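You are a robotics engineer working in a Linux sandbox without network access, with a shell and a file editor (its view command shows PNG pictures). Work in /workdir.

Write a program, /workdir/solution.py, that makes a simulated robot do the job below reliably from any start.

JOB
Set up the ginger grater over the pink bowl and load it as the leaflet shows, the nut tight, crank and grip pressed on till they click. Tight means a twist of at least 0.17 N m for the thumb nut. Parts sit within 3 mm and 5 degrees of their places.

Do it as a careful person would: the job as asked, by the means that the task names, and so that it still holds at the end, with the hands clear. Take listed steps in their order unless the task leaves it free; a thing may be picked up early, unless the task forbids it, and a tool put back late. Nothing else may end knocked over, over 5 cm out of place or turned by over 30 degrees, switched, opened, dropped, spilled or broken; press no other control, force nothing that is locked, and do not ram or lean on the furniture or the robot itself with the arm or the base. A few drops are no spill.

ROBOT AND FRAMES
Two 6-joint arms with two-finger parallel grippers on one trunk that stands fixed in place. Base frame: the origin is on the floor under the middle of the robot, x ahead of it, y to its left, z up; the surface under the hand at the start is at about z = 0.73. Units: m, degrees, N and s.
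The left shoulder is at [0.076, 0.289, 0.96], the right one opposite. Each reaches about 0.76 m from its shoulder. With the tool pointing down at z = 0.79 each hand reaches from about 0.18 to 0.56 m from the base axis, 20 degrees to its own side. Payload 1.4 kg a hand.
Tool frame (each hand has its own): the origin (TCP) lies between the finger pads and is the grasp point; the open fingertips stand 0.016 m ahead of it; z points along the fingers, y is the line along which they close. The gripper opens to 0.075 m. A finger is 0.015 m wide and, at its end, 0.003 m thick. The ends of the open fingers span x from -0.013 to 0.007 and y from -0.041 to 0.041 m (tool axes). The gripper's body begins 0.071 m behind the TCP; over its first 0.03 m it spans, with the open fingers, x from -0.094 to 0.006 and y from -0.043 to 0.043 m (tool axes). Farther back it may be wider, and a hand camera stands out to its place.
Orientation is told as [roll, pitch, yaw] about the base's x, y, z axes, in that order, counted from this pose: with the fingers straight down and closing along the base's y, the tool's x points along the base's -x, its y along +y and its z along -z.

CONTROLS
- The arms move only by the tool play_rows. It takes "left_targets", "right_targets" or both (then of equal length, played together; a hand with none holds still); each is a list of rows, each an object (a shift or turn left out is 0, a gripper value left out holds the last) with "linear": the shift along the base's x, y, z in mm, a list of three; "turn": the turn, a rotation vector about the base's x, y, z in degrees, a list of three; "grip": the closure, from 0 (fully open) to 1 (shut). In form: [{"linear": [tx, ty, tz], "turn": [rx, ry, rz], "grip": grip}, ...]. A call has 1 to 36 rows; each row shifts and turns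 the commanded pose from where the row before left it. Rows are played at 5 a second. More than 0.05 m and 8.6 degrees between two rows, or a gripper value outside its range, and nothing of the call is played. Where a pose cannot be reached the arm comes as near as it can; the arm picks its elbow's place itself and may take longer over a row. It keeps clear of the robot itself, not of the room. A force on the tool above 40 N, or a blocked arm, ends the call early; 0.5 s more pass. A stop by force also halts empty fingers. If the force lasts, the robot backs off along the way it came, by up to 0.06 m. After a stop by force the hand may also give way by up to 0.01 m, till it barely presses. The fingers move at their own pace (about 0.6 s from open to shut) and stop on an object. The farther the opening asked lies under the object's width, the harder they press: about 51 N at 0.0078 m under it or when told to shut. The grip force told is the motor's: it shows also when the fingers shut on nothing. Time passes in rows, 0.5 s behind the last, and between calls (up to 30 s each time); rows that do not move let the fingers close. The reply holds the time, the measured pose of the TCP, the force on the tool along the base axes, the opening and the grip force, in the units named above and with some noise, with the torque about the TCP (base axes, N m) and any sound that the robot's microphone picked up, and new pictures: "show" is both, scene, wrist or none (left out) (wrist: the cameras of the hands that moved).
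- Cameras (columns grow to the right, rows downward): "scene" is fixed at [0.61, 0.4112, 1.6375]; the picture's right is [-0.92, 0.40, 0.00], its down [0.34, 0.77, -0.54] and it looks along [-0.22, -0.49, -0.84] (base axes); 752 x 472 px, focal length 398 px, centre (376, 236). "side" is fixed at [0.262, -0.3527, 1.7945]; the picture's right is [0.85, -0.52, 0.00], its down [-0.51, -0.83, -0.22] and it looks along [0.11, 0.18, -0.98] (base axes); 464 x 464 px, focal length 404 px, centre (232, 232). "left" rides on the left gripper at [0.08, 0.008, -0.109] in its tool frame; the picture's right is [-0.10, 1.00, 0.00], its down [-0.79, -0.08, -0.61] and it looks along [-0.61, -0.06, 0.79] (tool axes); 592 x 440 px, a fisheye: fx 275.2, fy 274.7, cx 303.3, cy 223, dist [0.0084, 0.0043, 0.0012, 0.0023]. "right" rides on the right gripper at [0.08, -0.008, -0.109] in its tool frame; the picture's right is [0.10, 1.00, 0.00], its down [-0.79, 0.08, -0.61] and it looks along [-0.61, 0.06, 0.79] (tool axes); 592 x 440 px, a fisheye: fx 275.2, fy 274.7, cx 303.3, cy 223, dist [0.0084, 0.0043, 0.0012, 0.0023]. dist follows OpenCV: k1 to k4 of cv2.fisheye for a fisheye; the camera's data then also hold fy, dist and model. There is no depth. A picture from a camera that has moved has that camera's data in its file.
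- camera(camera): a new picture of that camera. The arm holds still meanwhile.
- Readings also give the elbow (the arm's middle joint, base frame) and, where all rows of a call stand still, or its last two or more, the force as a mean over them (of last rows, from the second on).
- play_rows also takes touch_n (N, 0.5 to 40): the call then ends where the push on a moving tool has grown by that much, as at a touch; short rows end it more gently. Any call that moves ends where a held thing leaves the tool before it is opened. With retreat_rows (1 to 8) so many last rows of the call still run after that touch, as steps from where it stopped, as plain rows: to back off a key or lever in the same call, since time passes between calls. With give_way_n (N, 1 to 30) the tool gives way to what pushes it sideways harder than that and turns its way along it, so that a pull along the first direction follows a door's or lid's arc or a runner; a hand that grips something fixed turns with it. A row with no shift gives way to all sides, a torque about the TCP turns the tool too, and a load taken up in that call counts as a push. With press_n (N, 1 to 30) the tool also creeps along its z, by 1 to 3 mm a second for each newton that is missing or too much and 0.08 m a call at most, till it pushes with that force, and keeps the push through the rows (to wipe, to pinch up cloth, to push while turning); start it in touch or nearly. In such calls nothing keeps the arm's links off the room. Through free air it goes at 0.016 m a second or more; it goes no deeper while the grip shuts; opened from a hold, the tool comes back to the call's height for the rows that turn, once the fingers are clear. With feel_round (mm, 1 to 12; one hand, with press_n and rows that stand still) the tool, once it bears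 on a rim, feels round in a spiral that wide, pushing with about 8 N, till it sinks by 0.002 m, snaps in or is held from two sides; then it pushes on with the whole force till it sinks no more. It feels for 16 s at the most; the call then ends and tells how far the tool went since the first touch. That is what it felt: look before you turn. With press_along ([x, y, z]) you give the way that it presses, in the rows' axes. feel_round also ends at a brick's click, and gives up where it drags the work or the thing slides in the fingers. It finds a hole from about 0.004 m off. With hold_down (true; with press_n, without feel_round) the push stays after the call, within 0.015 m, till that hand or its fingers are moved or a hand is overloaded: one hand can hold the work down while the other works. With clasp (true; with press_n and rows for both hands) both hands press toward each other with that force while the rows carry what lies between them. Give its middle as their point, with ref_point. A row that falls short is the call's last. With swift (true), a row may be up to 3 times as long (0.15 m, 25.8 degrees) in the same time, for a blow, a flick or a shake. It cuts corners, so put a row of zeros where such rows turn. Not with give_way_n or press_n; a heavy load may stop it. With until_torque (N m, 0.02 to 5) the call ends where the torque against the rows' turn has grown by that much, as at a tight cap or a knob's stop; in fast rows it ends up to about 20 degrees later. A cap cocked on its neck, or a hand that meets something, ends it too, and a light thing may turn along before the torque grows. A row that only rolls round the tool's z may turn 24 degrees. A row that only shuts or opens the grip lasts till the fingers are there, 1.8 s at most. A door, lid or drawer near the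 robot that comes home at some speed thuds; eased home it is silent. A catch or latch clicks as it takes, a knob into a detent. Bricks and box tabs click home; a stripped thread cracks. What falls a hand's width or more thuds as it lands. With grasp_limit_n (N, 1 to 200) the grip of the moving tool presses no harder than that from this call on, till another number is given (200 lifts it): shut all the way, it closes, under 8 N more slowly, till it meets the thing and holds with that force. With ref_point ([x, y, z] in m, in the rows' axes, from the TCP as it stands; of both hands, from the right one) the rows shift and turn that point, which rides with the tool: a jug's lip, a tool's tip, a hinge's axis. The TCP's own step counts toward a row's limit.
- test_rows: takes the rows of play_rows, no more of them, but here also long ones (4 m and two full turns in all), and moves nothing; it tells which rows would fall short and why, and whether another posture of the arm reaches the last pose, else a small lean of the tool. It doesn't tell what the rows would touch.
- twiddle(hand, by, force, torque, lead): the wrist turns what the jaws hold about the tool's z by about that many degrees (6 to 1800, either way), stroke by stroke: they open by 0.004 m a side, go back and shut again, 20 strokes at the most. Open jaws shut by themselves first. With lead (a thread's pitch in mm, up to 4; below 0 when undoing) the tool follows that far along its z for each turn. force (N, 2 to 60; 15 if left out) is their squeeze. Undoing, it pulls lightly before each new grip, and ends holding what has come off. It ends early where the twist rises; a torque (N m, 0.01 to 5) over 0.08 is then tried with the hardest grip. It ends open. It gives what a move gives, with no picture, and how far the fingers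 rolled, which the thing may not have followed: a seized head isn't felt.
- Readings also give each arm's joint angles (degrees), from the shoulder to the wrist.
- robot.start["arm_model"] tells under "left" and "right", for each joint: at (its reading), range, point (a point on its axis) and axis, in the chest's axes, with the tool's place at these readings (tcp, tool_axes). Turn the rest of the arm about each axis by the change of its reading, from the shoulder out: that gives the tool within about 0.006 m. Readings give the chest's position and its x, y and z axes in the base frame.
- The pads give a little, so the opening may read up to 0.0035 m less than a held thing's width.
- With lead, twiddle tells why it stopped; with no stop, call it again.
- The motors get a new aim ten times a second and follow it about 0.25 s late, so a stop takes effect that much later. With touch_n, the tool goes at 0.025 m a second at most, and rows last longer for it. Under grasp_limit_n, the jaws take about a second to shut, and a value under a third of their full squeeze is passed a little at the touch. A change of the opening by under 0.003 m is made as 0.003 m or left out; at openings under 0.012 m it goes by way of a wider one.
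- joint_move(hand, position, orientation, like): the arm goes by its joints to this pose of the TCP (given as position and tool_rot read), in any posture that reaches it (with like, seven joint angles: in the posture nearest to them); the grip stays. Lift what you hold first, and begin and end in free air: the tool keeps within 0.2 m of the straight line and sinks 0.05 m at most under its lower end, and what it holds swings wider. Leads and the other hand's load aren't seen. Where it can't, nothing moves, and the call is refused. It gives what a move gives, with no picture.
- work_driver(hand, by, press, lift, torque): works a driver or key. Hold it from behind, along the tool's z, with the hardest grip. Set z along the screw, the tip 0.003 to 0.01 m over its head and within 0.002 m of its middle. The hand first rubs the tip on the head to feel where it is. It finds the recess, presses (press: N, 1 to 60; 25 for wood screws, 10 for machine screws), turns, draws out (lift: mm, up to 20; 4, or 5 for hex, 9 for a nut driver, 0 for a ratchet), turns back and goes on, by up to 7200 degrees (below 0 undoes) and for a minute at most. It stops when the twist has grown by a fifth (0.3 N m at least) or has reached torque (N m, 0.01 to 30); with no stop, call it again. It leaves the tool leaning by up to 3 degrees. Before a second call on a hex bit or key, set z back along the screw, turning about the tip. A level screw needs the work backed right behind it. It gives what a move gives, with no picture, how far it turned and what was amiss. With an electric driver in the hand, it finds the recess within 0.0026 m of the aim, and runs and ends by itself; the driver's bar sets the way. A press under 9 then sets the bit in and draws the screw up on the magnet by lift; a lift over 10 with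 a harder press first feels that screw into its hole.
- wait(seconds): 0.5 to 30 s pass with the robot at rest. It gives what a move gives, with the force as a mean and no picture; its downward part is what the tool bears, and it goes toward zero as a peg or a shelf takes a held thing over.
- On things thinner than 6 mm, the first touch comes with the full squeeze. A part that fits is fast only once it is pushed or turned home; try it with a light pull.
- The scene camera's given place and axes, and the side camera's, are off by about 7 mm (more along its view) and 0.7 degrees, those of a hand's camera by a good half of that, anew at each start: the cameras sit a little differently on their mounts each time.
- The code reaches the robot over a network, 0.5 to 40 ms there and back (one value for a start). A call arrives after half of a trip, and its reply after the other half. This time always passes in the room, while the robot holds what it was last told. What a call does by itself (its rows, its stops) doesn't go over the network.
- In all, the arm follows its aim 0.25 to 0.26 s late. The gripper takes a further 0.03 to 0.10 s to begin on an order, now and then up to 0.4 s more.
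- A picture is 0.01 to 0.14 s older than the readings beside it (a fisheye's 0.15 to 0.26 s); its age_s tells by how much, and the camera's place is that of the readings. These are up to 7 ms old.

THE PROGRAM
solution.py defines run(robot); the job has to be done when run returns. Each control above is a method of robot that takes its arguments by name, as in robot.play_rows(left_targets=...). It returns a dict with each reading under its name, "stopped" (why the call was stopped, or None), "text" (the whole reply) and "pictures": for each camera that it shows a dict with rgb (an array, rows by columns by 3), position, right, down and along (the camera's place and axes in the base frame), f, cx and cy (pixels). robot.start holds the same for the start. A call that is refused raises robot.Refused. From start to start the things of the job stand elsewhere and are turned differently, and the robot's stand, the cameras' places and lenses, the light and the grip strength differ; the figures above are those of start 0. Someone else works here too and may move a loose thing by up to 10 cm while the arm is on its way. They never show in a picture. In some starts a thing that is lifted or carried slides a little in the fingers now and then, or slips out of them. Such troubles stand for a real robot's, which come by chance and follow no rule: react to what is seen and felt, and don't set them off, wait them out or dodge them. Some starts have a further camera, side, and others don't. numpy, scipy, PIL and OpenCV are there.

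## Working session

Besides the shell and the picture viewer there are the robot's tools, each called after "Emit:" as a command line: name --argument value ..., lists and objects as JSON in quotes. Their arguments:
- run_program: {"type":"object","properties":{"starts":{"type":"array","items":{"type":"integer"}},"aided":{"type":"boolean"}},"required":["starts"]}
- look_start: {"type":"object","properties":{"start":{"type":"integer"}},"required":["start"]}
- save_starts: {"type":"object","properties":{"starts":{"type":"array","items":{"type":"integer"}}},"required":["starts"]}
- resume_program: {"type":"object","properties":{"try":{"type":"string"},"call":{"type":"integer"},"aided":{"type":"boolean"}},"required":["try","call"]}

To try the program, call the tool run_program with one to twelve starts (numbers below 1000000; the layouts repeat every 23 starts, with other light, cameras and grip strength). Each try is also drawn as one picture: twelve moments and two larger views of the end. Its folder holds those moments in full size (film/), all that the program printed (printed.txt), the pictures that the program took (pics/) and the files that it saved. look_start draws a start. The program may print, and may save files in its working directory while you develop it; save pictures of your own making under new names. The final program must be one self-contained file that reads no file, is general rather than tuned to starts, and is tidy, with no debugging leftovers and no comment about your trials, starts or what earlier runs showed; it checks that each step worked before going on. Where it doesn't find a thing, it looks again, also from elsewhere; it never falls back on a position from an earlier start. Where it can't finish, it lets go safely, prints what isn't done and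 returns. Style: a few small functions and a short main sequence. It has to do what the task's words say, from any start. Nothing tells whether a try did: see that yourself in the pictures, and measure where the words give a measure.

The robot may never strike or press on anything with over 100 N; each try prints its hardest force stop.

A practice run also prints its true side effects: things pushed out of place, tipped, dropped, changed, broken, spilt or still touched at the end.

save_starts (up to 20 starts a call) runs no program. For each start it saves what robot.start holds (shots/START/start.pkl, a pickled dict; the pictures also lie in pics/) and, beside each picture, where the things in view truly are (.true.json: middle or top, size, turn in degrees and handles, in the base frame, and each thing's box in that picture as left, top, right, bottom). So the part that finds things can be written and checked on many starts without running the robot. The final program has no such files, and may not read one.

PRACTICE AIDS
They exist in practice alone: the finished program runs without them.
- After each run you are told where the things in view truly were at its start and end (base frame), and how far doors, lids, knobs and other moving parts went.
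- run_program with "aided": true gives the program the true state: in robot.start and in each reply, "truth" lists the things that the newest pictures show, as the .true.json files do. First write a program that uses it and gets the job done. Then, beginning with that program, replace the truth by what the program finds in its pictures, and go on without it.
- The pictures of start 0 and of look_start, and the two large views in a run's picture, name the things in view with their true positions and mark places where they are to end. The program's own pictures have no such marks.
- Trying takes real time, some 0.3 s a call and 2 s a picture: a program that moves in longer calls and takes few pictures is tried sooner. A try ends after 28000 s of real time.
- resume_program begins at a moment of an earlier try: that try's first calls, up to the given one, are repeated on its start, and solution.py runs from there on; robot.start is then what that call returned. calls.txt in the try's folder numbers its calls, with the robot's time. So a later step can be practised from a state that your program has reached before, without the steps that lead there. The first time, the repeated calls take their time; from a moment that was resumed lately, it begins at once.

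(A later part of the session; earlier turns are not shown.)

View /workdir/v/a.png

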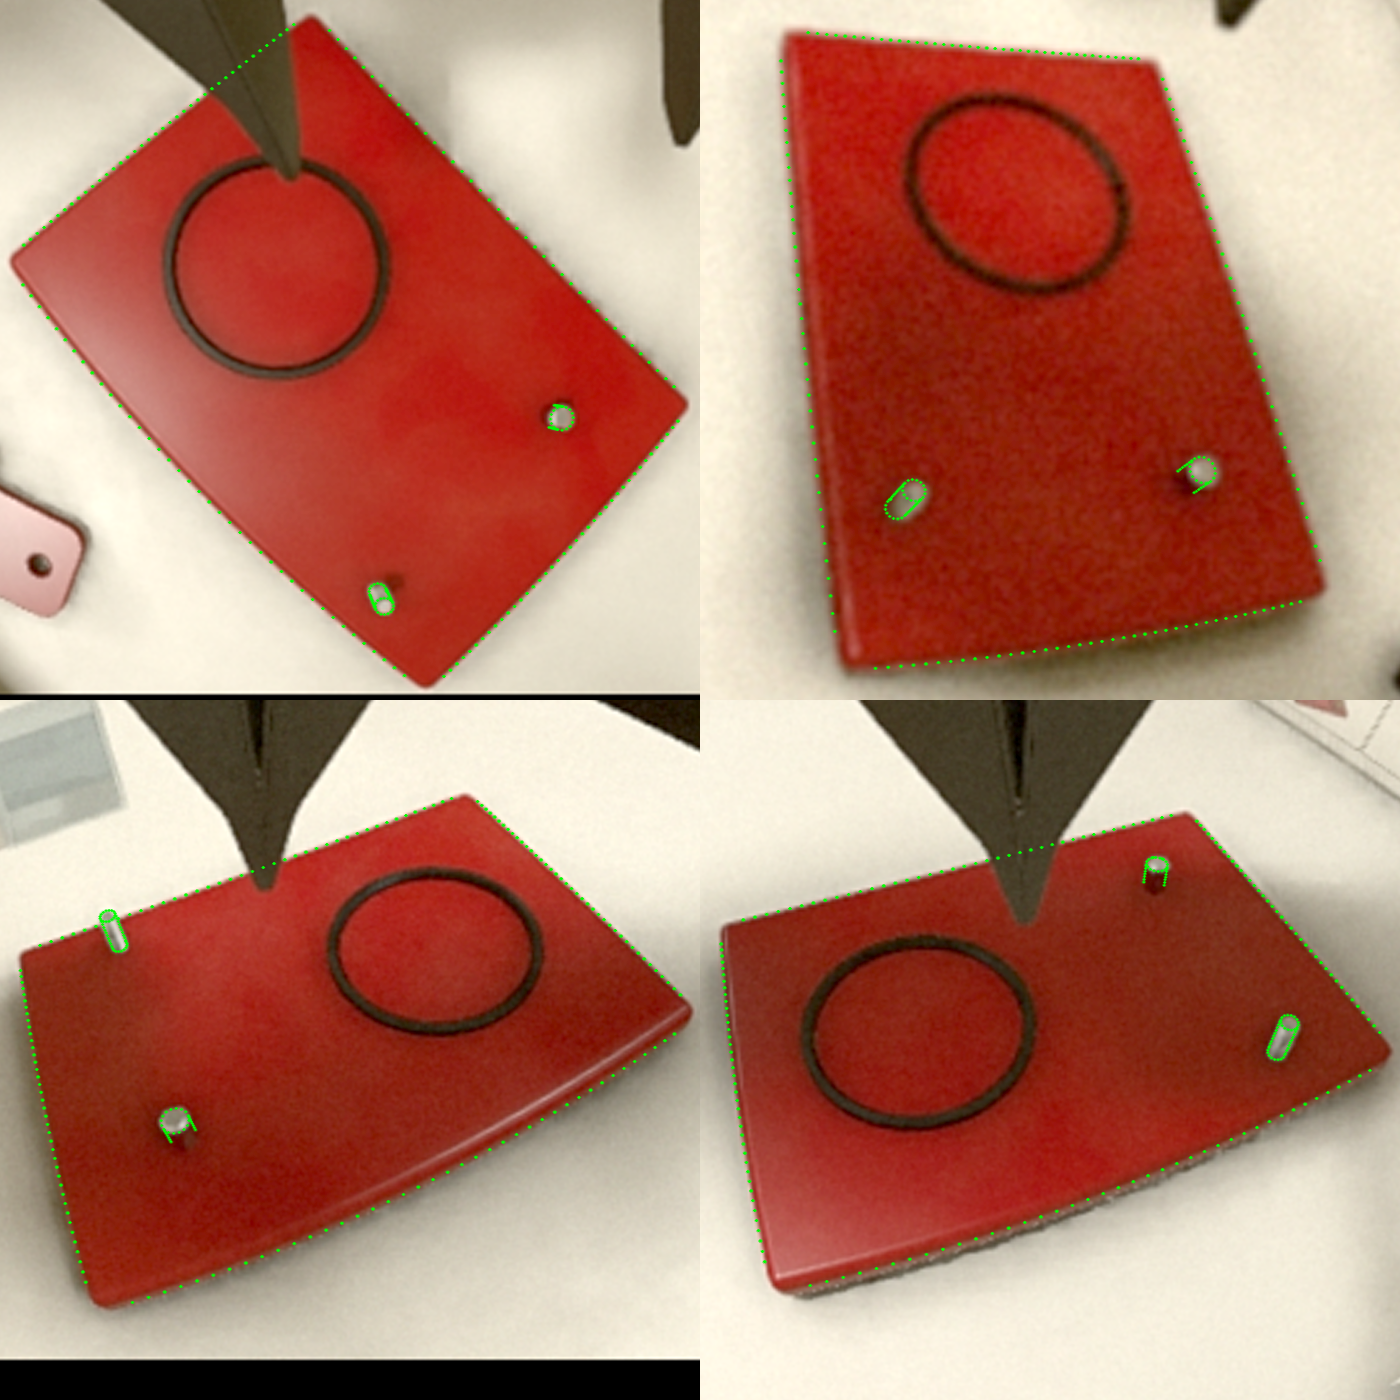

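```bash
cd /workdir/dev && cat > d_base.py <<'EOF'
from dims import *
def base(h=14,f=2.5,rx=-38,rr=33,rt=2,rz=1,px=60,py=30,sx=60,sy=-52,pr=4,sr=3,ph=27,sh=31,z0=4,w=70):
    return Shape([box((-100,100),(-w,w),(z0,h),f),lathe([(h,pr),(ph-1.5,pr),(ph,pr-1.5)],shift(px,py),(1,)),lathe([(h,sr),(sh,sr)],shift(sx,sy))],marks=[ring(shift(rx,0,h+rz),rr,rt)])
if __name__=='__main__':
  for gam in (1,1.5,2.2):
    P=pics('008*')[0:44:2]+pics('007*')[33:36]+pics('004*')[1:3]; S=base(); V=[];Q=[]
    for p in P:
        p=dict(p); p['rgb']=(p['rgb']/255.)**gam*255
        v=View(p); g=inv(v.pose)@tpose(tru(p,'base'))
        f=fit(v,[(S,EYE)],g,[30]*3+[8]*3,search=30,reaches=(10,6,3,2)); V.append(v); Q.append(f.pose)
    D=defaults(base)
    D,Q=bundle(base,D,V,Q,[k for k in D if k!='sh'])
    if gam==1:
        S=base(**D)
        sheet([overlay(V[i],[([(S,EYE)],Q[i])],n=700) for i in (3,24)],2)
EOF
time python d_base.py
```

```text
h=15.65, f=5.79, rx=-39.04, rr=34.80, rt=2.31, rz=0.75, px=60.02, py=29.95, sx=60.02, sy=-52.27, pr=3.97, sr=2.78, ph=28.20, z0=4.07, w=69.90
sd [0.37 0.29 0.04 0.02 0.02 0.23 0.12 0.11 0.12 0.09 0.07 0.07 0.35 0.46 0.03]
scores [0.96 0.96 0.98 0.94 0.99 0.98 0.99 0.98 0.97 0.97 0.98 0.99 0.86 0.97 0.99 0.97 0.86 0.99 0.99 0.98 0.97 0.97 0.98 0.96 0.95 0.97 0.97]
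h=16.12, f=6.59, rx=-38.95, rr=34.69, rt=2.48, rz=0.35, px=59.72, py=29.87, sx=59.77, sy=-52.17, pr=3.68, sr=2.51, ph=27.98, z0=2.95, w=69.99
sd [0.37 0.3  0.04 0.02 0.02 0.23 0.13 0.13 0.13 0.1  0.08 0.08 0.36 0.47 0.03]
scores [0.96 0.96 0.98 0.94 0.99 0.98 0.98 0.97 0.96 0.97 0.97 0.98 0.89 0.98 0.98 0.99 0.9  0.99 0.98 0.97 0.96 0.97 0.98 0.95 0.94 0.97 0.96]
h=15.88, f=6.33, rx=-38.84, rr=34.64, rt=2.72, rz=0.44, px=59.52, py=29.74, sx=59.74, sy=-52.28, pr=3.38, sr=2.13, ph=27.68, z0=3.23, w=70.07
sd [0.41 0.33 0.04 0.02 0.02 0.25 0.17 0.16 0.15 0.12 0.1  0.09 0.42 0.54 0.03]
scores [0.95 0.95 0.96 0.94 0.99 0.96 0.98 0.91 0.94 0.97 0.96 0.93 0.89 0.91 0.94 0.92 0.89 0.99 0.97 0.92 0.91 0.97 0.97 0.95 0.95 0.95 0.97]
real	0m27.349s
user	0m46.283s
sys	0m0.558s
```

View /workdir/v/a.png

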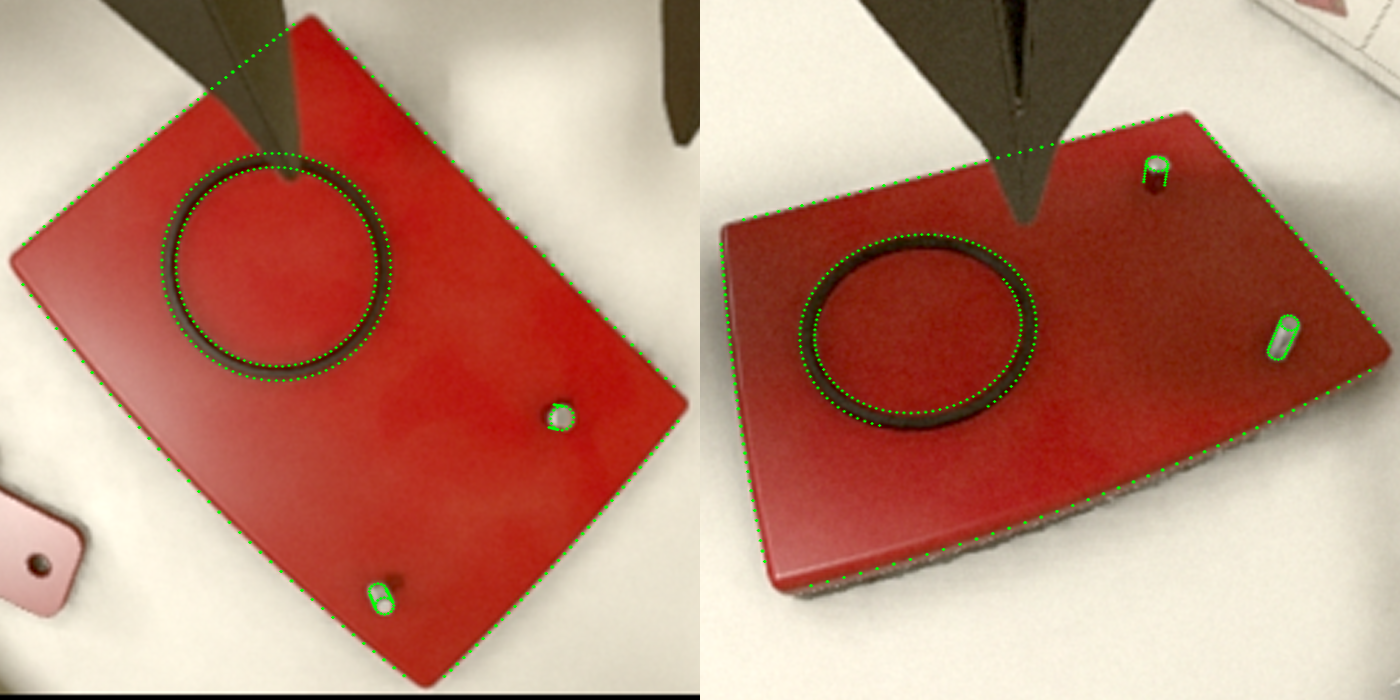

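```bash
cd /workdir/dev && cat >> dims.py <<'EOF'
def toolpose(read,h):
    r,p,y=read[h+'_tool_rot']
    return shift(*np.array(read[h+'_position'])*1000)@turn('z',y)@turn('y',p)@turn('x',r)@turn('y',180)
EOF
python -c "
from dims import *
P=pics('005*'); ims=[]
for i in (9,10,11,12,13,27):
    p=P[i]; v=View(p); T=inv(v.pose)@toolpose(p['read'],'right')
    print(i,inv(T)[:3,3],p['read']['right_width'])
    ims+=[crop(v,at(T,(-20,0,-45)),260,n=520,gamma=.45)]
sheet(ims,3)
"
```

```text
9 [56.7   3.48 21.01] 0.0239
10 [-1.32 59.63 26.23] 0.0239
11 [ 9.99 -1.27 65.71] 0.0239
12 [ 39.   -20.76  44.93] 0.0239
13 [-45.65   3.92  32.75] 0.0239
27 [ 4.14 -0.55 68.08] 0.0236
```

View /workdir/v/a.png

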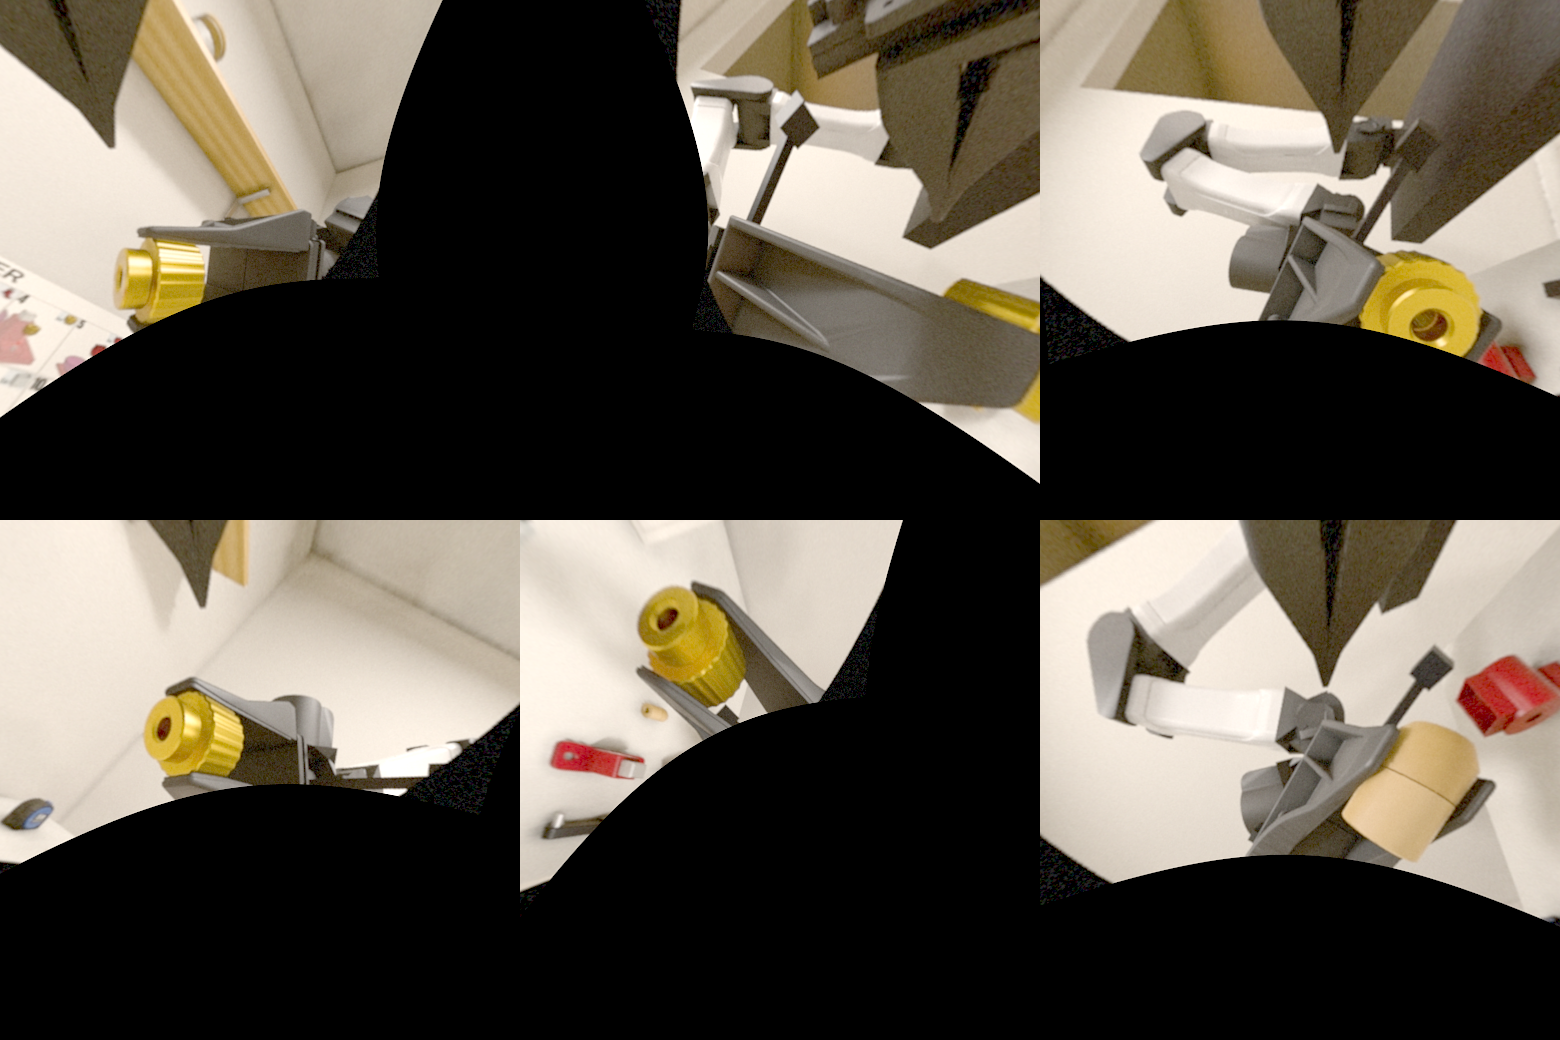

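```bash
cd /workdir && sed -n '/^def gap/,$p' runs/007_start29/solution.py; cd dev; python -c "
from layouts import *
for t in truth(6): print(t['name'],t['centre'],t['yaw'],t['size'])
"
```

```text
def gap(A,B): return (np.linalg.norm(A[:,None,:3]-B[None,:,:3],axis=2)-A[:,None,3]-B[None,:,3]).min()
HOME={'left':([.33,.40,.93],rpy(0,-20,0)),'right':([.33,-.40,.93],rpy(0,-20,0))}
def show(b,h,name,off,rad,dirs,dist):
    v='left' if h=='right' else 'right'; rng=np.random.default_rng(0); sg=1 if h=='right' else -1
    cam=np.array([.08,.008*sg,-.109])
    for d in dirs:
        d=np.array(d,float); d/=np.linalg.norm(d); best=None
        for it in range(2500):
            R=rot('z',sg*rng.uniform(20,90))@rot('y',-rng.uniform(20,120))@rot('z',rng.uniform(-115,115))@R0
            c=np.array([rng.uniform(.36,.45),rng.uniform(-.08,.08),rng.uniform(.95,1.02)]); p=c-R@off
            if not ok(h,p,R): continue
            look=-R@d; a=np.array([-.22,0,.97]); a/=np.linalg.norm(a)
            Rv=Rot.from_rotvec(look*rng.uniform(-3.2,3.2)).as_matrix()@Rot.align_vectors([look],[a])[0].as_matrix()
            pv=c-look*dist-Rv@cam
            if not ok(v,pv,Rv): continue
            A=np.vstack([spheres(p,R,.03),[*c,rad]]); V=spheres(pv,Rv,.0); S=np.vstack([A,V])
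            g=min(gap(A,V),(S[:,2]-S[:,3]).min()-.83,(S[:,0]-S[:,3]).min()-.18,.6-(S[:,0]+S[:,3]).max())
            if best is None or g>best[0]: best=(g,p,R,pv,Rv,look)
            if g>.012: break
        if best is None or best[0]<.008: print('no view',name,d,best and best[0]); continue
        g,p,R,pv,Rv,look=best
        b.goj(h,p,R)
        pre=pv-look*.05+[0,sg*.05,0]
        if ok(v,pre,Rv): b.goj(v,pre,Rv,grip=1)
        b.goj(v,pv,Rv,still=2,grip=1); b.pic(v,name)
        if ok(v,pre,Rv): b.goj(v,pre,Rv)
        b.goj(v,*HOME[v])
def run(robot):
    b=B(robot)
    for h in HOME: b.goj(h,*HOME[h])
    D=[(1,0,.15),(0,1,.3),(0.1,0,1),(.7,-.5,.6),(-1,0,.4)]
    T=dict(b.truth)
    for h,name,z,dyaw,dist,rad,shift in [('right','drum housing',.82,0,.125,.02,0),('right','grater column',.78,90,.10,.03,.0),('right','pusher',.785,0,.095,.03,0),('left','grating drum',.772,0,.115,.02,0)]:
        t=T[name]; c=np.array(t['centre']); p=np.array([c[0],c[1],z])
        if 'column' in name: p+=rot('z',t['yaw'])@[0,.01,0]
        Rs=[R for tilt in (0,10,-10,20,-20) for a in (0,180) for R in [rot('z',t['yaw']+dyaw+a)@rot('y',tilt)@R0] if ok(h,p,R) and ok(h,p+[0,0,.1],R) and (p+R@[.08,0,-.109])[0]>.2]
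        if not Rs: print('no grasp',name); continue
        R=Rs[0]
        b.goj(h,p+[0,0,.1],R,grip=0); b.pic(h,name+' pre'); b.go(h,p,R,step=.015); b.pic(h,name+' at')
        r=b.rows(h,[dict(grip=1),{},{}],grasp_limit_n=25); print(name,r[h+'_width'],r[h+'_finger_force']); p,R=b.pose(h)
        b.go(h,p+[0,0,.1],R,step=.015,still=3); b.pic(h,name+' held')
        b.goj(h,*HOME[h])
        show(b,h,name,R.T@(c-p),rad,D,dist)
        b.goj(h,*HOME[h]); b.goj(h,p+[0,0,.1],R); b.go(h,p,R,step=.01); b.rows(h,[dict(grip=0),{}]); b.go(h,p+[0,0,.1],R); b.goj(h,*HOME[h])
        b.save()

    h='left'
    for name in ['drum cradle','catch bowl','ginger chunk','grater base']:
        c=np.array(T[name]['centre'])
        for roll in (-90,0,90):
            best=None
            for tilt in (0,10,-10,20,30):
                R=tool(h,c,tilt,roll)@rot('y',-15)
                for d in (.125,.14,.16,.18,.2,.22):
                    p=c-R@(np.array([.08,-.008,-.109])+d*np.array([-.4,0,.92]))
                    if p[2]>.82 and ok(h,p,R): best=(p,R); break
                if best: break
            if best:
                b.goj(h,*HOME[h]); b.goj(h,p+[0,0,.05],R); b.goj(h,p,R,still=2,grip=1); b.pic(h,name); b.goj(h,p+[0,0,.05],R)
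    b.goj(h,*HOME[h]); b.save()
    h='right'; t=T['grater base']; c=np.array(t['centre']); c[2]=.80
    R=rpy(0,0,0); b.goj(h,c+[0,0,.08],R,grip=1); b.go(h,c,R,still=2); b.pic(h,'base0')
    r=b.rows(h,[dict(linear=[0,0,-4])]*20,touch_n=6); print(r['text'])
    r=b.rows(h,[{}]*4,press_n=10); print(r['text'])
    r=b.rows(h,[dict(linear=[0,-6,0])]*12,press_n=10); print(r['text']); b.pic(h,'base1'); print(b.truth['grater base'])
    r=b.rows(h,[dict(linear=[0,0,10])]*6)
    b.save()
grater base [0.476, 0.113, 0.745] -11.0 [0.2, 0.14, 0.031]
catch bowl [0.338, 0.487, 0.76] -154.0 [0.128, 0.128, 0.061]
grater column [0.385, -0.218, 0.765] 4.0 [0.036, 0.106, 0.07]
drum housing [0.374, -0.34, 0.778] 30.0 [0.079, 0.06, 0.097]
grating drum [0.304, 0.282, 0.764] 76.0 [0.057, 0.057, 0.117]
feed hopper [0.512, -0.069, 0.758] 171.0 [0.064, 0.035, 0.056]
ginger chunk [0.486, 0.411, 0.748] -59.0 [0.024, 0.024, 0.036]
ginger chunk [0.47, 0.503, 0.748] 117.0 [0.024, 0.024, 0.036]
pusher [0.598, -0.305, 0.764] -84.0 [0.056, 0.027, 0.069]
thumb nut [0.504, -0.327, 0.739] -168.0 [0.024, 0.024, 0.019]
grater crank [0.3, -0.219, 0.74] 91.0 [0.076, 0.024, 0.03]
crank grip [0.486, -0.259, 0.742] 105.0 [0.025, 0.025, 0.033]
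drum cradle [0.306, 0.291, 0.742] -104.0 [0.09, 0.068, 0.024]
```

```bash
cd /workdir && python - <<'EOF'
s=open('runs/007_start29/solution.py').read()
s=s[:s.index('def run(robot)')]
s=s.replace("print('go","(lambda *a:0)('go").replace("range(2500)","range(4000)")
s+='''def run(robot):
    b=B(robot)
    for h in HOME: b.goj(h,*HOME[h])
    show(b,'right','gripper',np.array([-.01,0,-.06]),.01,[(1,0,.1),(0,1,.1),(0,-1,.1),(0.1,0,1),(.7,-.5,.6),(-1,0,.3),(-.7,.7,.3)],.23)
    b.save()
    D=[(1,0,.15),(0,1,.3),(0.1,0,1),(.7,-.5,.6),(-1,0,.4),(-.5,.3,.8)]
    for h,name,z,dyaw,dist,rad in [('right','drum housing',.82,0,.15,.02),('right','pusher',.785,0,.11,.03)]:
        for it in range(2):
            t=b.truth[name]; c=np.array(t['centre']); p=np.array([c[0],c[1],z])
            Rs=[R for tilt in (0,10,-10,20,-20) for a in (0,180) for ax in 'yx' for R in [rot('z',t['yaw']+dyaw+a)@rot(ax,tilt)@R0] if ok(h,p,R) and ok(h,p+[0,0,.07],R) and (p+R@[.08,0,-.109])[0]>.2]
            if not Rs: print('no grasp',name); break
            R=Rs[0]
            b.goj(h,p+[0,0,.07],R,grip=0); b.pic(h,name+' pre')
        if not Rs: continue
        b.go(h,p,R,step=.015); b.pic(h,name+' at')
        r=b.rows(h,[dict(grip=1),{},{}],grasp_limit_n=35); print(name,r[h+'_width'],r[h+'_finger_force']); p,R=b.pose(h)
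        b.go(h,p+[0,0,.07],R,step=.015,still=3); b.pic(h,name+' held')
        b.goj(h,*HOME[h])
        show(b,h,name,R.T@(c-p),rad,D,dist)
        b.goj(h,*HOME[h]); b.goj(h,p+[0,0,.07],R); b.go(h,p,R,step=.01); b.rows(h,[dict(grip=0),{}]); b.go(h,p+[0,0,.07],R); b.goj(h,*HOME[h])
        b.save()
'''
open('solution.py','w').write(s)
EOF
```

```text
(no output)
```

Emit:
run_program --starts '[6]' --aided true

```text
start 6: the program ran to its end; ended at 366 s after 130 calls; force stops 0; side effects: none; picture: runs/011_start6/film.png
truly, at the start (base frame, m): grater base middle [0.476, 0.113, 0.745], turned -11.0 degrees; catch bowl middle [0.338, 0.487, 0.76], turned -154.0 degrees; grater column middle [0.385, -0.218, 0.765], turned 4.0 degrees; drum housing middle [0.374, -0.34, 0.778], turned 30.0 degrees; grating drum middle [0.304, 0.282, 0.764], turned 76.0 degrees; feed hopper middle [0.512, -0.069, 0.758], turned 171.0 degrees; ginger chunk middle [0.486, 0.411, 0.748], turned -59.0 degrees; ginger chunk middle [0.47, 0.503, 0.748], turned 117.0 degrees; pusher middle [0.598, -0.305, 0.764], turned -84.0 degrees; thumb nut middle [0.504, -0.327, 0.739], turned -168.0 degrees; grater crank middle [0.3, -0.219, 0.74], turned 91.0 degrees; crank grip middle [0.486, -0.259, 0.742], turned 105.0 degrees; drum cradle middle [0.306, 0.291, 0.742], turned -104.0 degrees
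truly, at the end (base frame, m): grater base middle [0.476, 0.113, 0.745], turned -11.0 degrees; catch bowl middle [0.338, 0.487, 0.76], turned -154.0 degrees; grater column middle [0.385, -0.218, 0.765], turned 4.0 degrees; drum housing middle [0.375, -0.341, 0.778], turned 30.0 degrees; grating drum middle [0.304, 0.282, 0.764], turned 76.0 degrees; feed hopper middle [0.512, -0.069, 0.758], turned 171.0 degrees; ginger chunk middle [0.486, 0.411, 0.748], turned -59.0 degrees; ginger chunk middle [0.47, 0.503, 0.748], turned 117.0 degrees; pusher middle [0.604, -0.304, 0.764], turned -86.0 degrees; thumb nut middle [0.504, -0.327, 0.739], turned -168.0 degrees; grater crank middle [0.3, -0.219, 0.74], turned 91.0 degrees; crank grip middle [0.486, -0.259, 0.742], turned 105.0 degrees; drum cradle middle [0.306, 0.291, 0.742], turned -104.0 degrees
drum housing 0.042 30.1
pusher 0.0266 31.9
```

```bash
cd /workdir/dev && python -c "
from dims import *
P=pics('011*'); ims=[]
print([(i,p['tag'],p['cam'][0]) for i,p in enumerate(P)])
for i,p in enumerate(P):
  if p['tag']=='gripper':
    v=View(p); T=inv(v.pose)@toolpose(p['read'],'right')
    print(i,inv(T)[:3,3],p['read']['right_width'])
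    ims+=[crop(v,at(T,(-10,0,-70)),280,n=480,gamma=.45)]
sheet(ims,3)
"
```

```text
[(0, 'gripper', 'l'), (1, 'gripper', 'l'), (2, 'gripper', 'l'), (3, 'gripper', 'l'), (4, 'gripper', 'l'), (5, 'gripper', 'l'), (6, 'gripper', 'l'), (7, 'drum housing pre', 'r'), (8, 'drum housing pre', 'r'), (9, 'drum housing at', 'r'), (10, 'drum housing held', 'r'), (11, 'drum housing', 'l'), (12, 'drum housing', 'l'), (13, 'drum housing', 'l'), (14, 'drum housing', 'l'), (15, 'drum housing', 'l'), (16, 'drum housing', 'l'), (17, 'pusher pre', 'r'), (18, 'pusher pre', 'r'), (19, 'pusher at', 'r'), (20, 'pusher held', 'r'), (21, 'pusher', 'l'), (22, 'pusher', 'l'), (23, 'pusher', 'l'), (24, 'pusher', 'l'), (25, 'pusher', 'l'), (26, 'pusher', 'l')]
0 [216.87  -0.79 -36.89] 0.075
1 [ -7.45 230.02 -37.64] 0.075
2 [ -10.58 -229.88  -36.54] 0.075
3 [ 13.83   0.28 172.15] 0.075
4 [ 144.51 -110.27   74.51] 0.075
5 [-236.03    4.09    3.18] 0.075
6 [-167.17  153.98    7.83] 0.075
```

View /workdir/v/a.png

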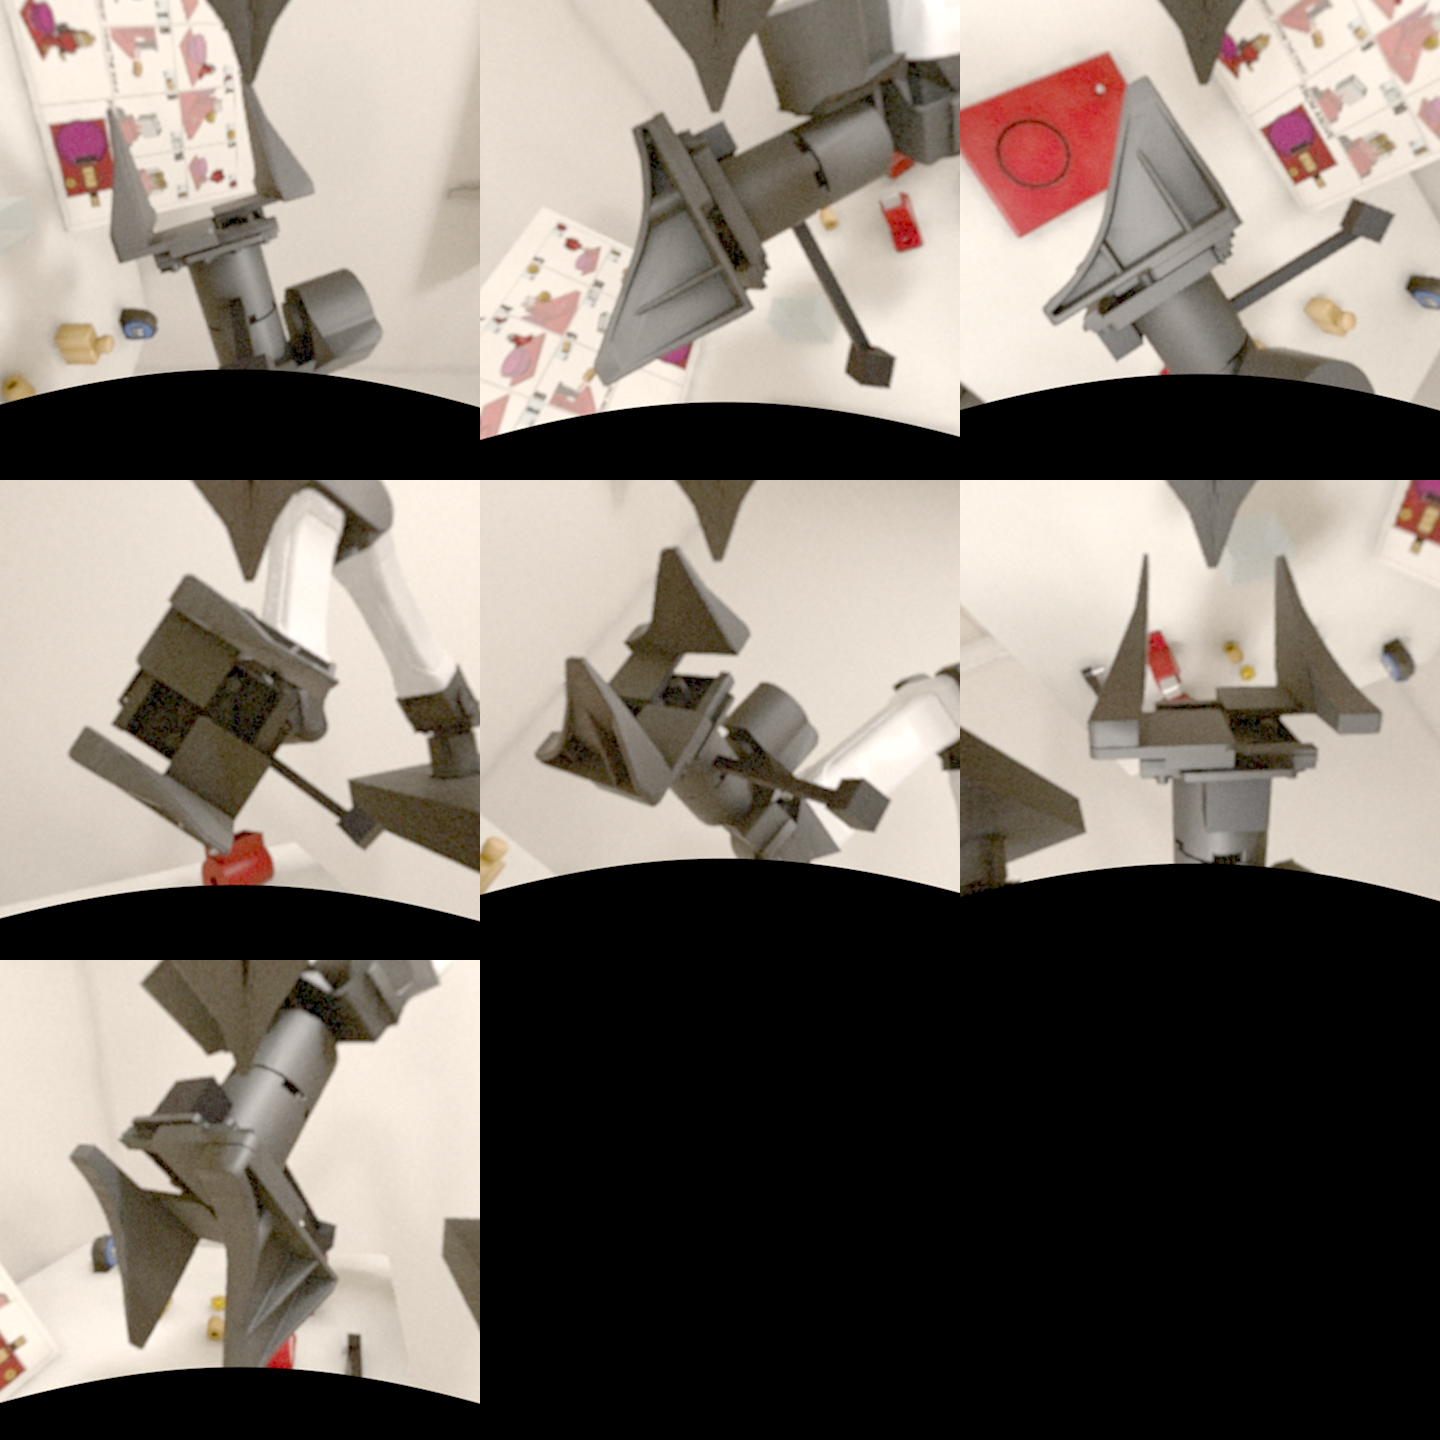

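```bash
cd /workdir/dev && cat >> dims.py <<'EOF'
def plane(v,T,ex,ey,origin,xr,yr,k=4,step=10,gamma=.5):
    """resample the picture on a plane of frame T (camera frame), with a mm grid"""
    a=np.arange(xr[0],xr[1],1/k); b=np.arange(yr[1],yr[0],-1/k)
    uv=v.project(at(T,np.array(origin)+a[None,:,None]*np.array(ex)+b[:,None,None]*np.array(ey))).astype(np.float32)
    im=cv2.remap(v.rgb,uv[...,0],uv[...,1],cv2.INTER_CUBIC).astype(np.float32)
    im=np.ascontiguousarray((np.clip(im/np.percentile(im,99.5),0,1)**gamma*255).astype(np.uint8)[...,::-1])
    for x in range(int(np.ceil(xr[0]/step))*step,int(xr[1]),step):
        for y in range(int(np.ceil(yr[0]/step))*step,int(yr[1]),step):
            cv2.circle(im,(int((x-xr[0])*k),int((yr[1]-y)*k)),2 if x==0 or y==0 else 1,(0,255,0) if x and y else (255,0,0),-1)
    for x in range(int(np.ceil(xr[0]/step/2))*step*2,int(xr[1]),step*2): cv2.putText(im,str(x),(int((x-xr[0])*k)-10,12),0,.4,(255,0,0))
    for y in range(int(np.ceil(yr[0]/step/2))*step*2,int(yr[1]),step*2): cv2.putText(im,str(y),(2,int((yr[1]-y)*k)+4),0,.4,(255,0,0))
    return im
EOF
python -c "
from dims import *
P=pics('011*'); ims=[]
def vt(i):
    p=P[i]; v=View(p); return v,inv(v.pose)@toolpose(p['read'],'right')
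ims=[plane(*vt(1),(1,0,0),(0,0,1),(0,42,0),(-130,50),(-120,40)),plane(*vt(2),(1,0,0),(0,0,1),(0,-42,0),(-130,50),(-120,40)),
plane(*vt(0),(0,1,0),(0,0,1),(7,0,0),(-90,90),(-120,40)),plane(*vt(3),(1,0,0),(0,1,0),(0,0,-65),(-130,50),(-80,80))]
sheet(ims,2)
"
```

```text
(no output)
```

View /workdir/v/a.png

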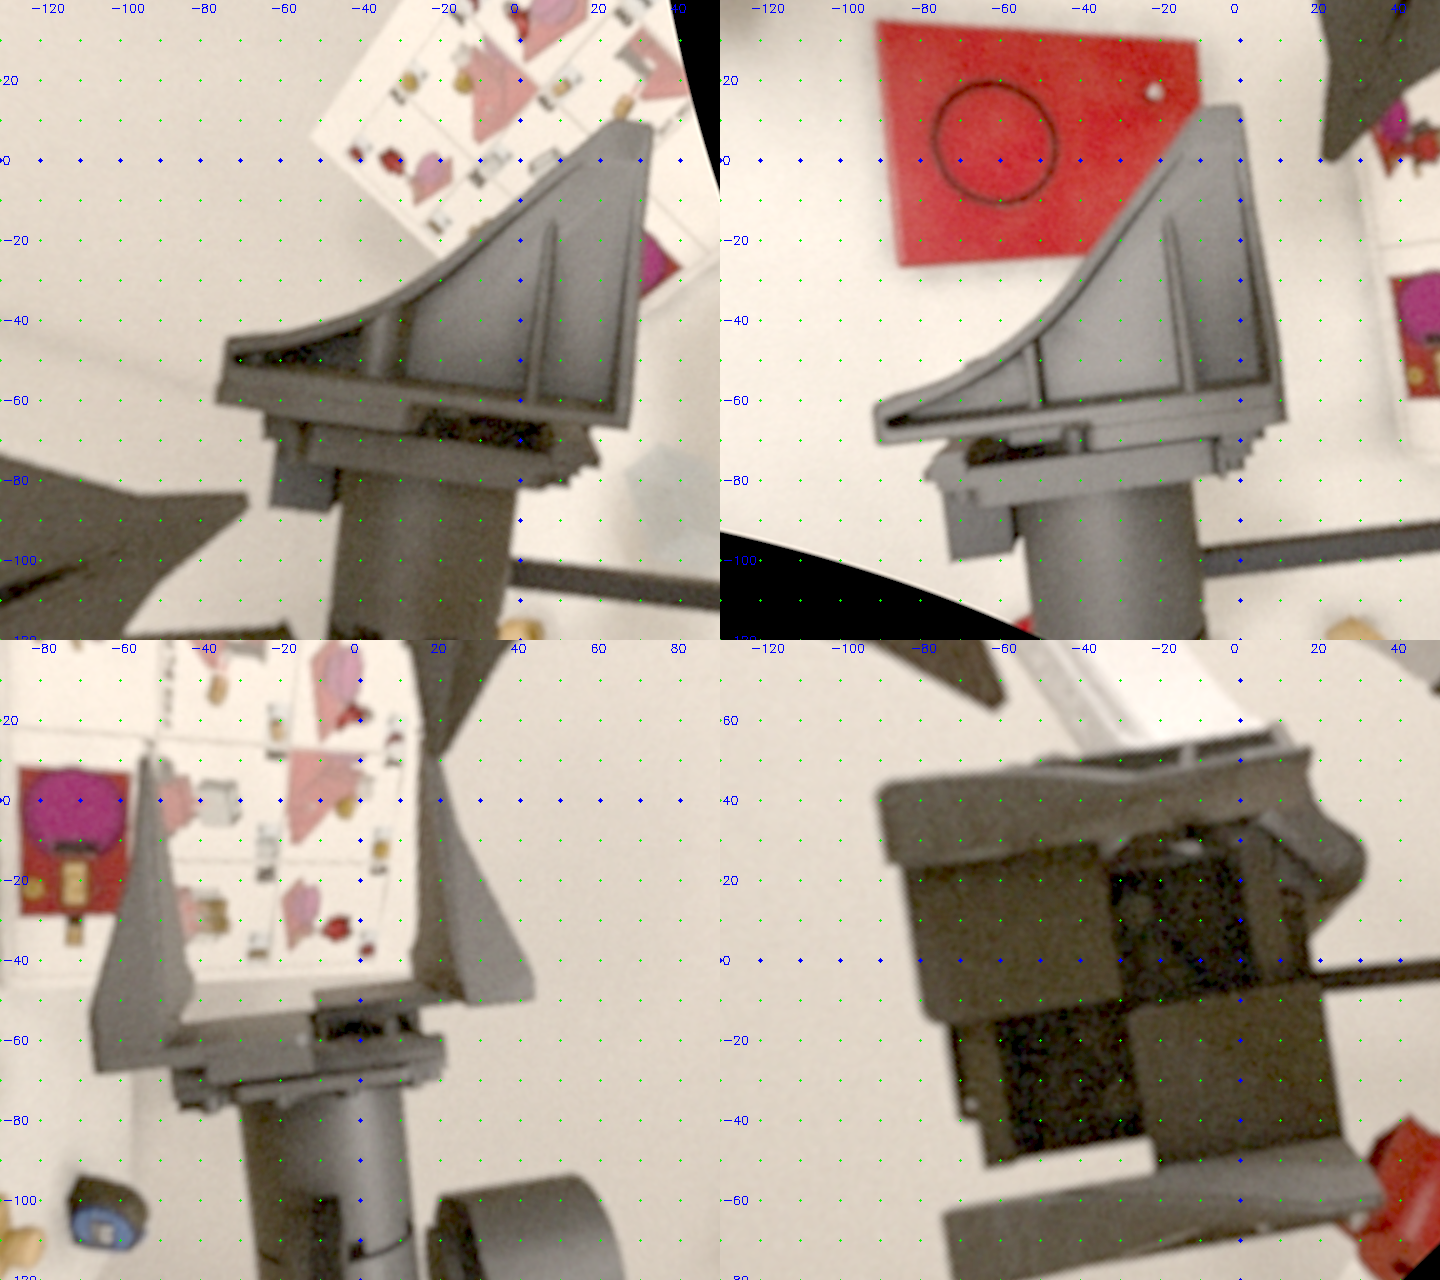

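```bash
cd /workdir && python - <<'EOF'
s=open('src/20_shapes.py').read()
s=s.replace('''def slab(x, y, z, corner):''','''def wedge(low, high):
    """The piece between two level rectangles, each given as x range, y range and height."""
    corners = np.array([(x, y, z) for xs, ys, z in (low, high) for x in xs for y in ys], float)
    return Solid(corners, [rod(corners[i], corners[i | bit]) for i in range(8) for bit in (1, 2, 4) if not i & bit])


def slab(x, y, z, corner):''')
open('src/20_shapes.py','w').write(s)
EOF
cd dev && python - <<'EOF'
s=open('dims.py').read()
s=s.replace("verbose=True,blockers=None):","verbose=True,blockers=None,places=None,prior=None):")
old=s[s.index("            pts,px,nr,w=visible_lines"):s.index("        x=np.zeros(n+6*len(views))")]
new='''            pl=places[i] if places else [EYE]
            out=lambda S:np.vstack([at(q,S.outline(inv(pose@q)[:3,3])[0]) for q in pl])
            pts,px,nr,w=visible_lines(v,[(S,q) for q in pl],pose,blockers[i] if blockers else ())
            allp=out(S); idx=cKDTree(allp).query(pts)[1]
            w=w*np.where(crowded(px,nr),.2,1)
            off,st=edges_across(v,px,nr,reach)
            J=[((v.project(at(pose@from_step(d),pts))-px)*nr).sum(1)*100 for d in np.eye(6)/100]
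            for Sk,e in D:
                q=out(Sk)
                J.append(((v.project(at(pose,q[idx]))-px)*nr).sum(1)/e if len(q)==len(allp) else 0*w)
            data.append((np.array(J).T,off,st,w,v.grain))
'''
s=s.replace(old,new).replace("import inspect","import inspect\nfrom scipy.spatial import cKDTree")
s=s.replace("            x=np.linalg.solve(H,g)","""            for i,pr in enumerate(prior or []):
                if pr is None: continue
                r=lambda d:to_step(poses[i]@from_step(d)@inv(pr[0]))/pr[1]
                r0=r(np.zeros(6)); A=np.array([(r(d)-r0)*100 for d in np.eye(6)/100]).T; ii=slice(n+6*i,n+6*i+6)
                H[ii,ii]+=A.T@A; g[ii]-=A.T@r0
            x=np.linalg.solve(H,g)""")
open('dims.py','w').write(s)
EOF
cat > d_fing.py <<'EOF'
from dims import *
def finger(x0=-3,t0=2.5,z1=-8,x1=-23,t1=5.5,z2=-47,x2=-58,t2=18,z3=-54,e1=7,e2=7,i0=0,i1=0,i2=0):
    a,b,c,d=((x0,7),(i0,t0),16),((x1,e1),(i1,t1),z1),((x2,e2),(i2,t2),z2),((x2,e2),(i2,t2),z3)
    return Shape([wedge(b,a),wedge(c,b),box((-95,e2),(i2,t2),(z3,z2))])
M=np.diag([1.,-1,1,1])
def two(w): return [shift(y=w/2),M@shift(y=w/2)]
if __name__=='__main__':
    S=finger(); V=[];Q=[];PL=[];PR=[]
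    for p in pics('011*')[:7]:
        v=View(p); g=inv(v.pose)@toolpose(p['read'],'right'); pl=two(75)
        f=max((fit(v,[(S,q) for q in pl],g@from_step(np.r_[0,0,0,np.random.default_rng(k).normal(0,4,3)]),[30]*3+[8]*3,search=40,reaches=(10,6,3,2)) for k in range(6)),key=lambda f:f.score); V.append(v); Q.append(f.pose); PL.append(pl); PR.append(None)
    own=[]
    for i in range(0,24):
        s=pickle.load(open(f'../shots/{i}/start.pkl','rb'))
        own+=[dict(s['pictures'][h],cam=h,read=s) for h in HANDS]
    for p in own:
        v=View(p); g=inv(v.pose)@toolpose(p['read'],p['cam']); pl=two(p['read'][p['cam']+'_width']*1000)
        f=fit(v,[(S,q) for q in pl],g,[5]*3+[.5]*3,search=24,reaches=(6,3,2)); V.append(v); Q.append(f.pose); PL.append(pl); PR.append((g,np.array([3]*3+[.3]*3)))
    D,Q=bundle(finger,defaults(finger),V,Q,places=PL,prior=PR)
    E=np.array([to_step(q@inv(pr[0])) for q,pr in zip(Q,PR) if pr]); print(E.mean(0),E.std(0))
    S=finger(**D)
    sheet([overlay(V[i],[([(S,q) for q in PL[i]],Q[i])],n=500,gamma=.5) for i in (0,1,2,5,19,20)],3)
EOF
time python d_fing.py
```

```text
no derivative z1
x0=-5.05, t0=2.64, z1=-10.00, x1=-28.05, t1=7.46, z2=-47.90, x2=-62.26, t2=23.03, z3=-52.67, e1=6.74, e2=6.98, i0=-0.15, i1=0.75, i2=3.21
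sd [0.15 0.1  0.24 0.23 0.11 0.22 0.21 0.11 0.21 0.1  0.11 0.08 0.08 0.07]
scores [0.51 0.72 0.83 0.51 0.6  0.48 0.31 0.54 0.61 0.58 0.62 0.58 0.39 0.59 0.57 0.5  0.32 0.5  0.25 0.6  0.33 0.6  0.61 0.53 0.54 0.63 0.62 0.55 0.59 0.55 0.3  0.61 0.62
 0.56 0.62 0.5  0.28 0.62 0.58 0.63 0.57 0.53 0.66 0.55 0.56 0.56 0.61 0.62 0.54 0.57 0.56 0.54 0.36 0.57 0.64]
[0.28 1.23 0.07 0.02 0.01 0.02] [2.69 2.33 3.72 0.17 0.14 0.24]
real	0m12.805s
user	0m23.089s
sys	0m0.488s
```

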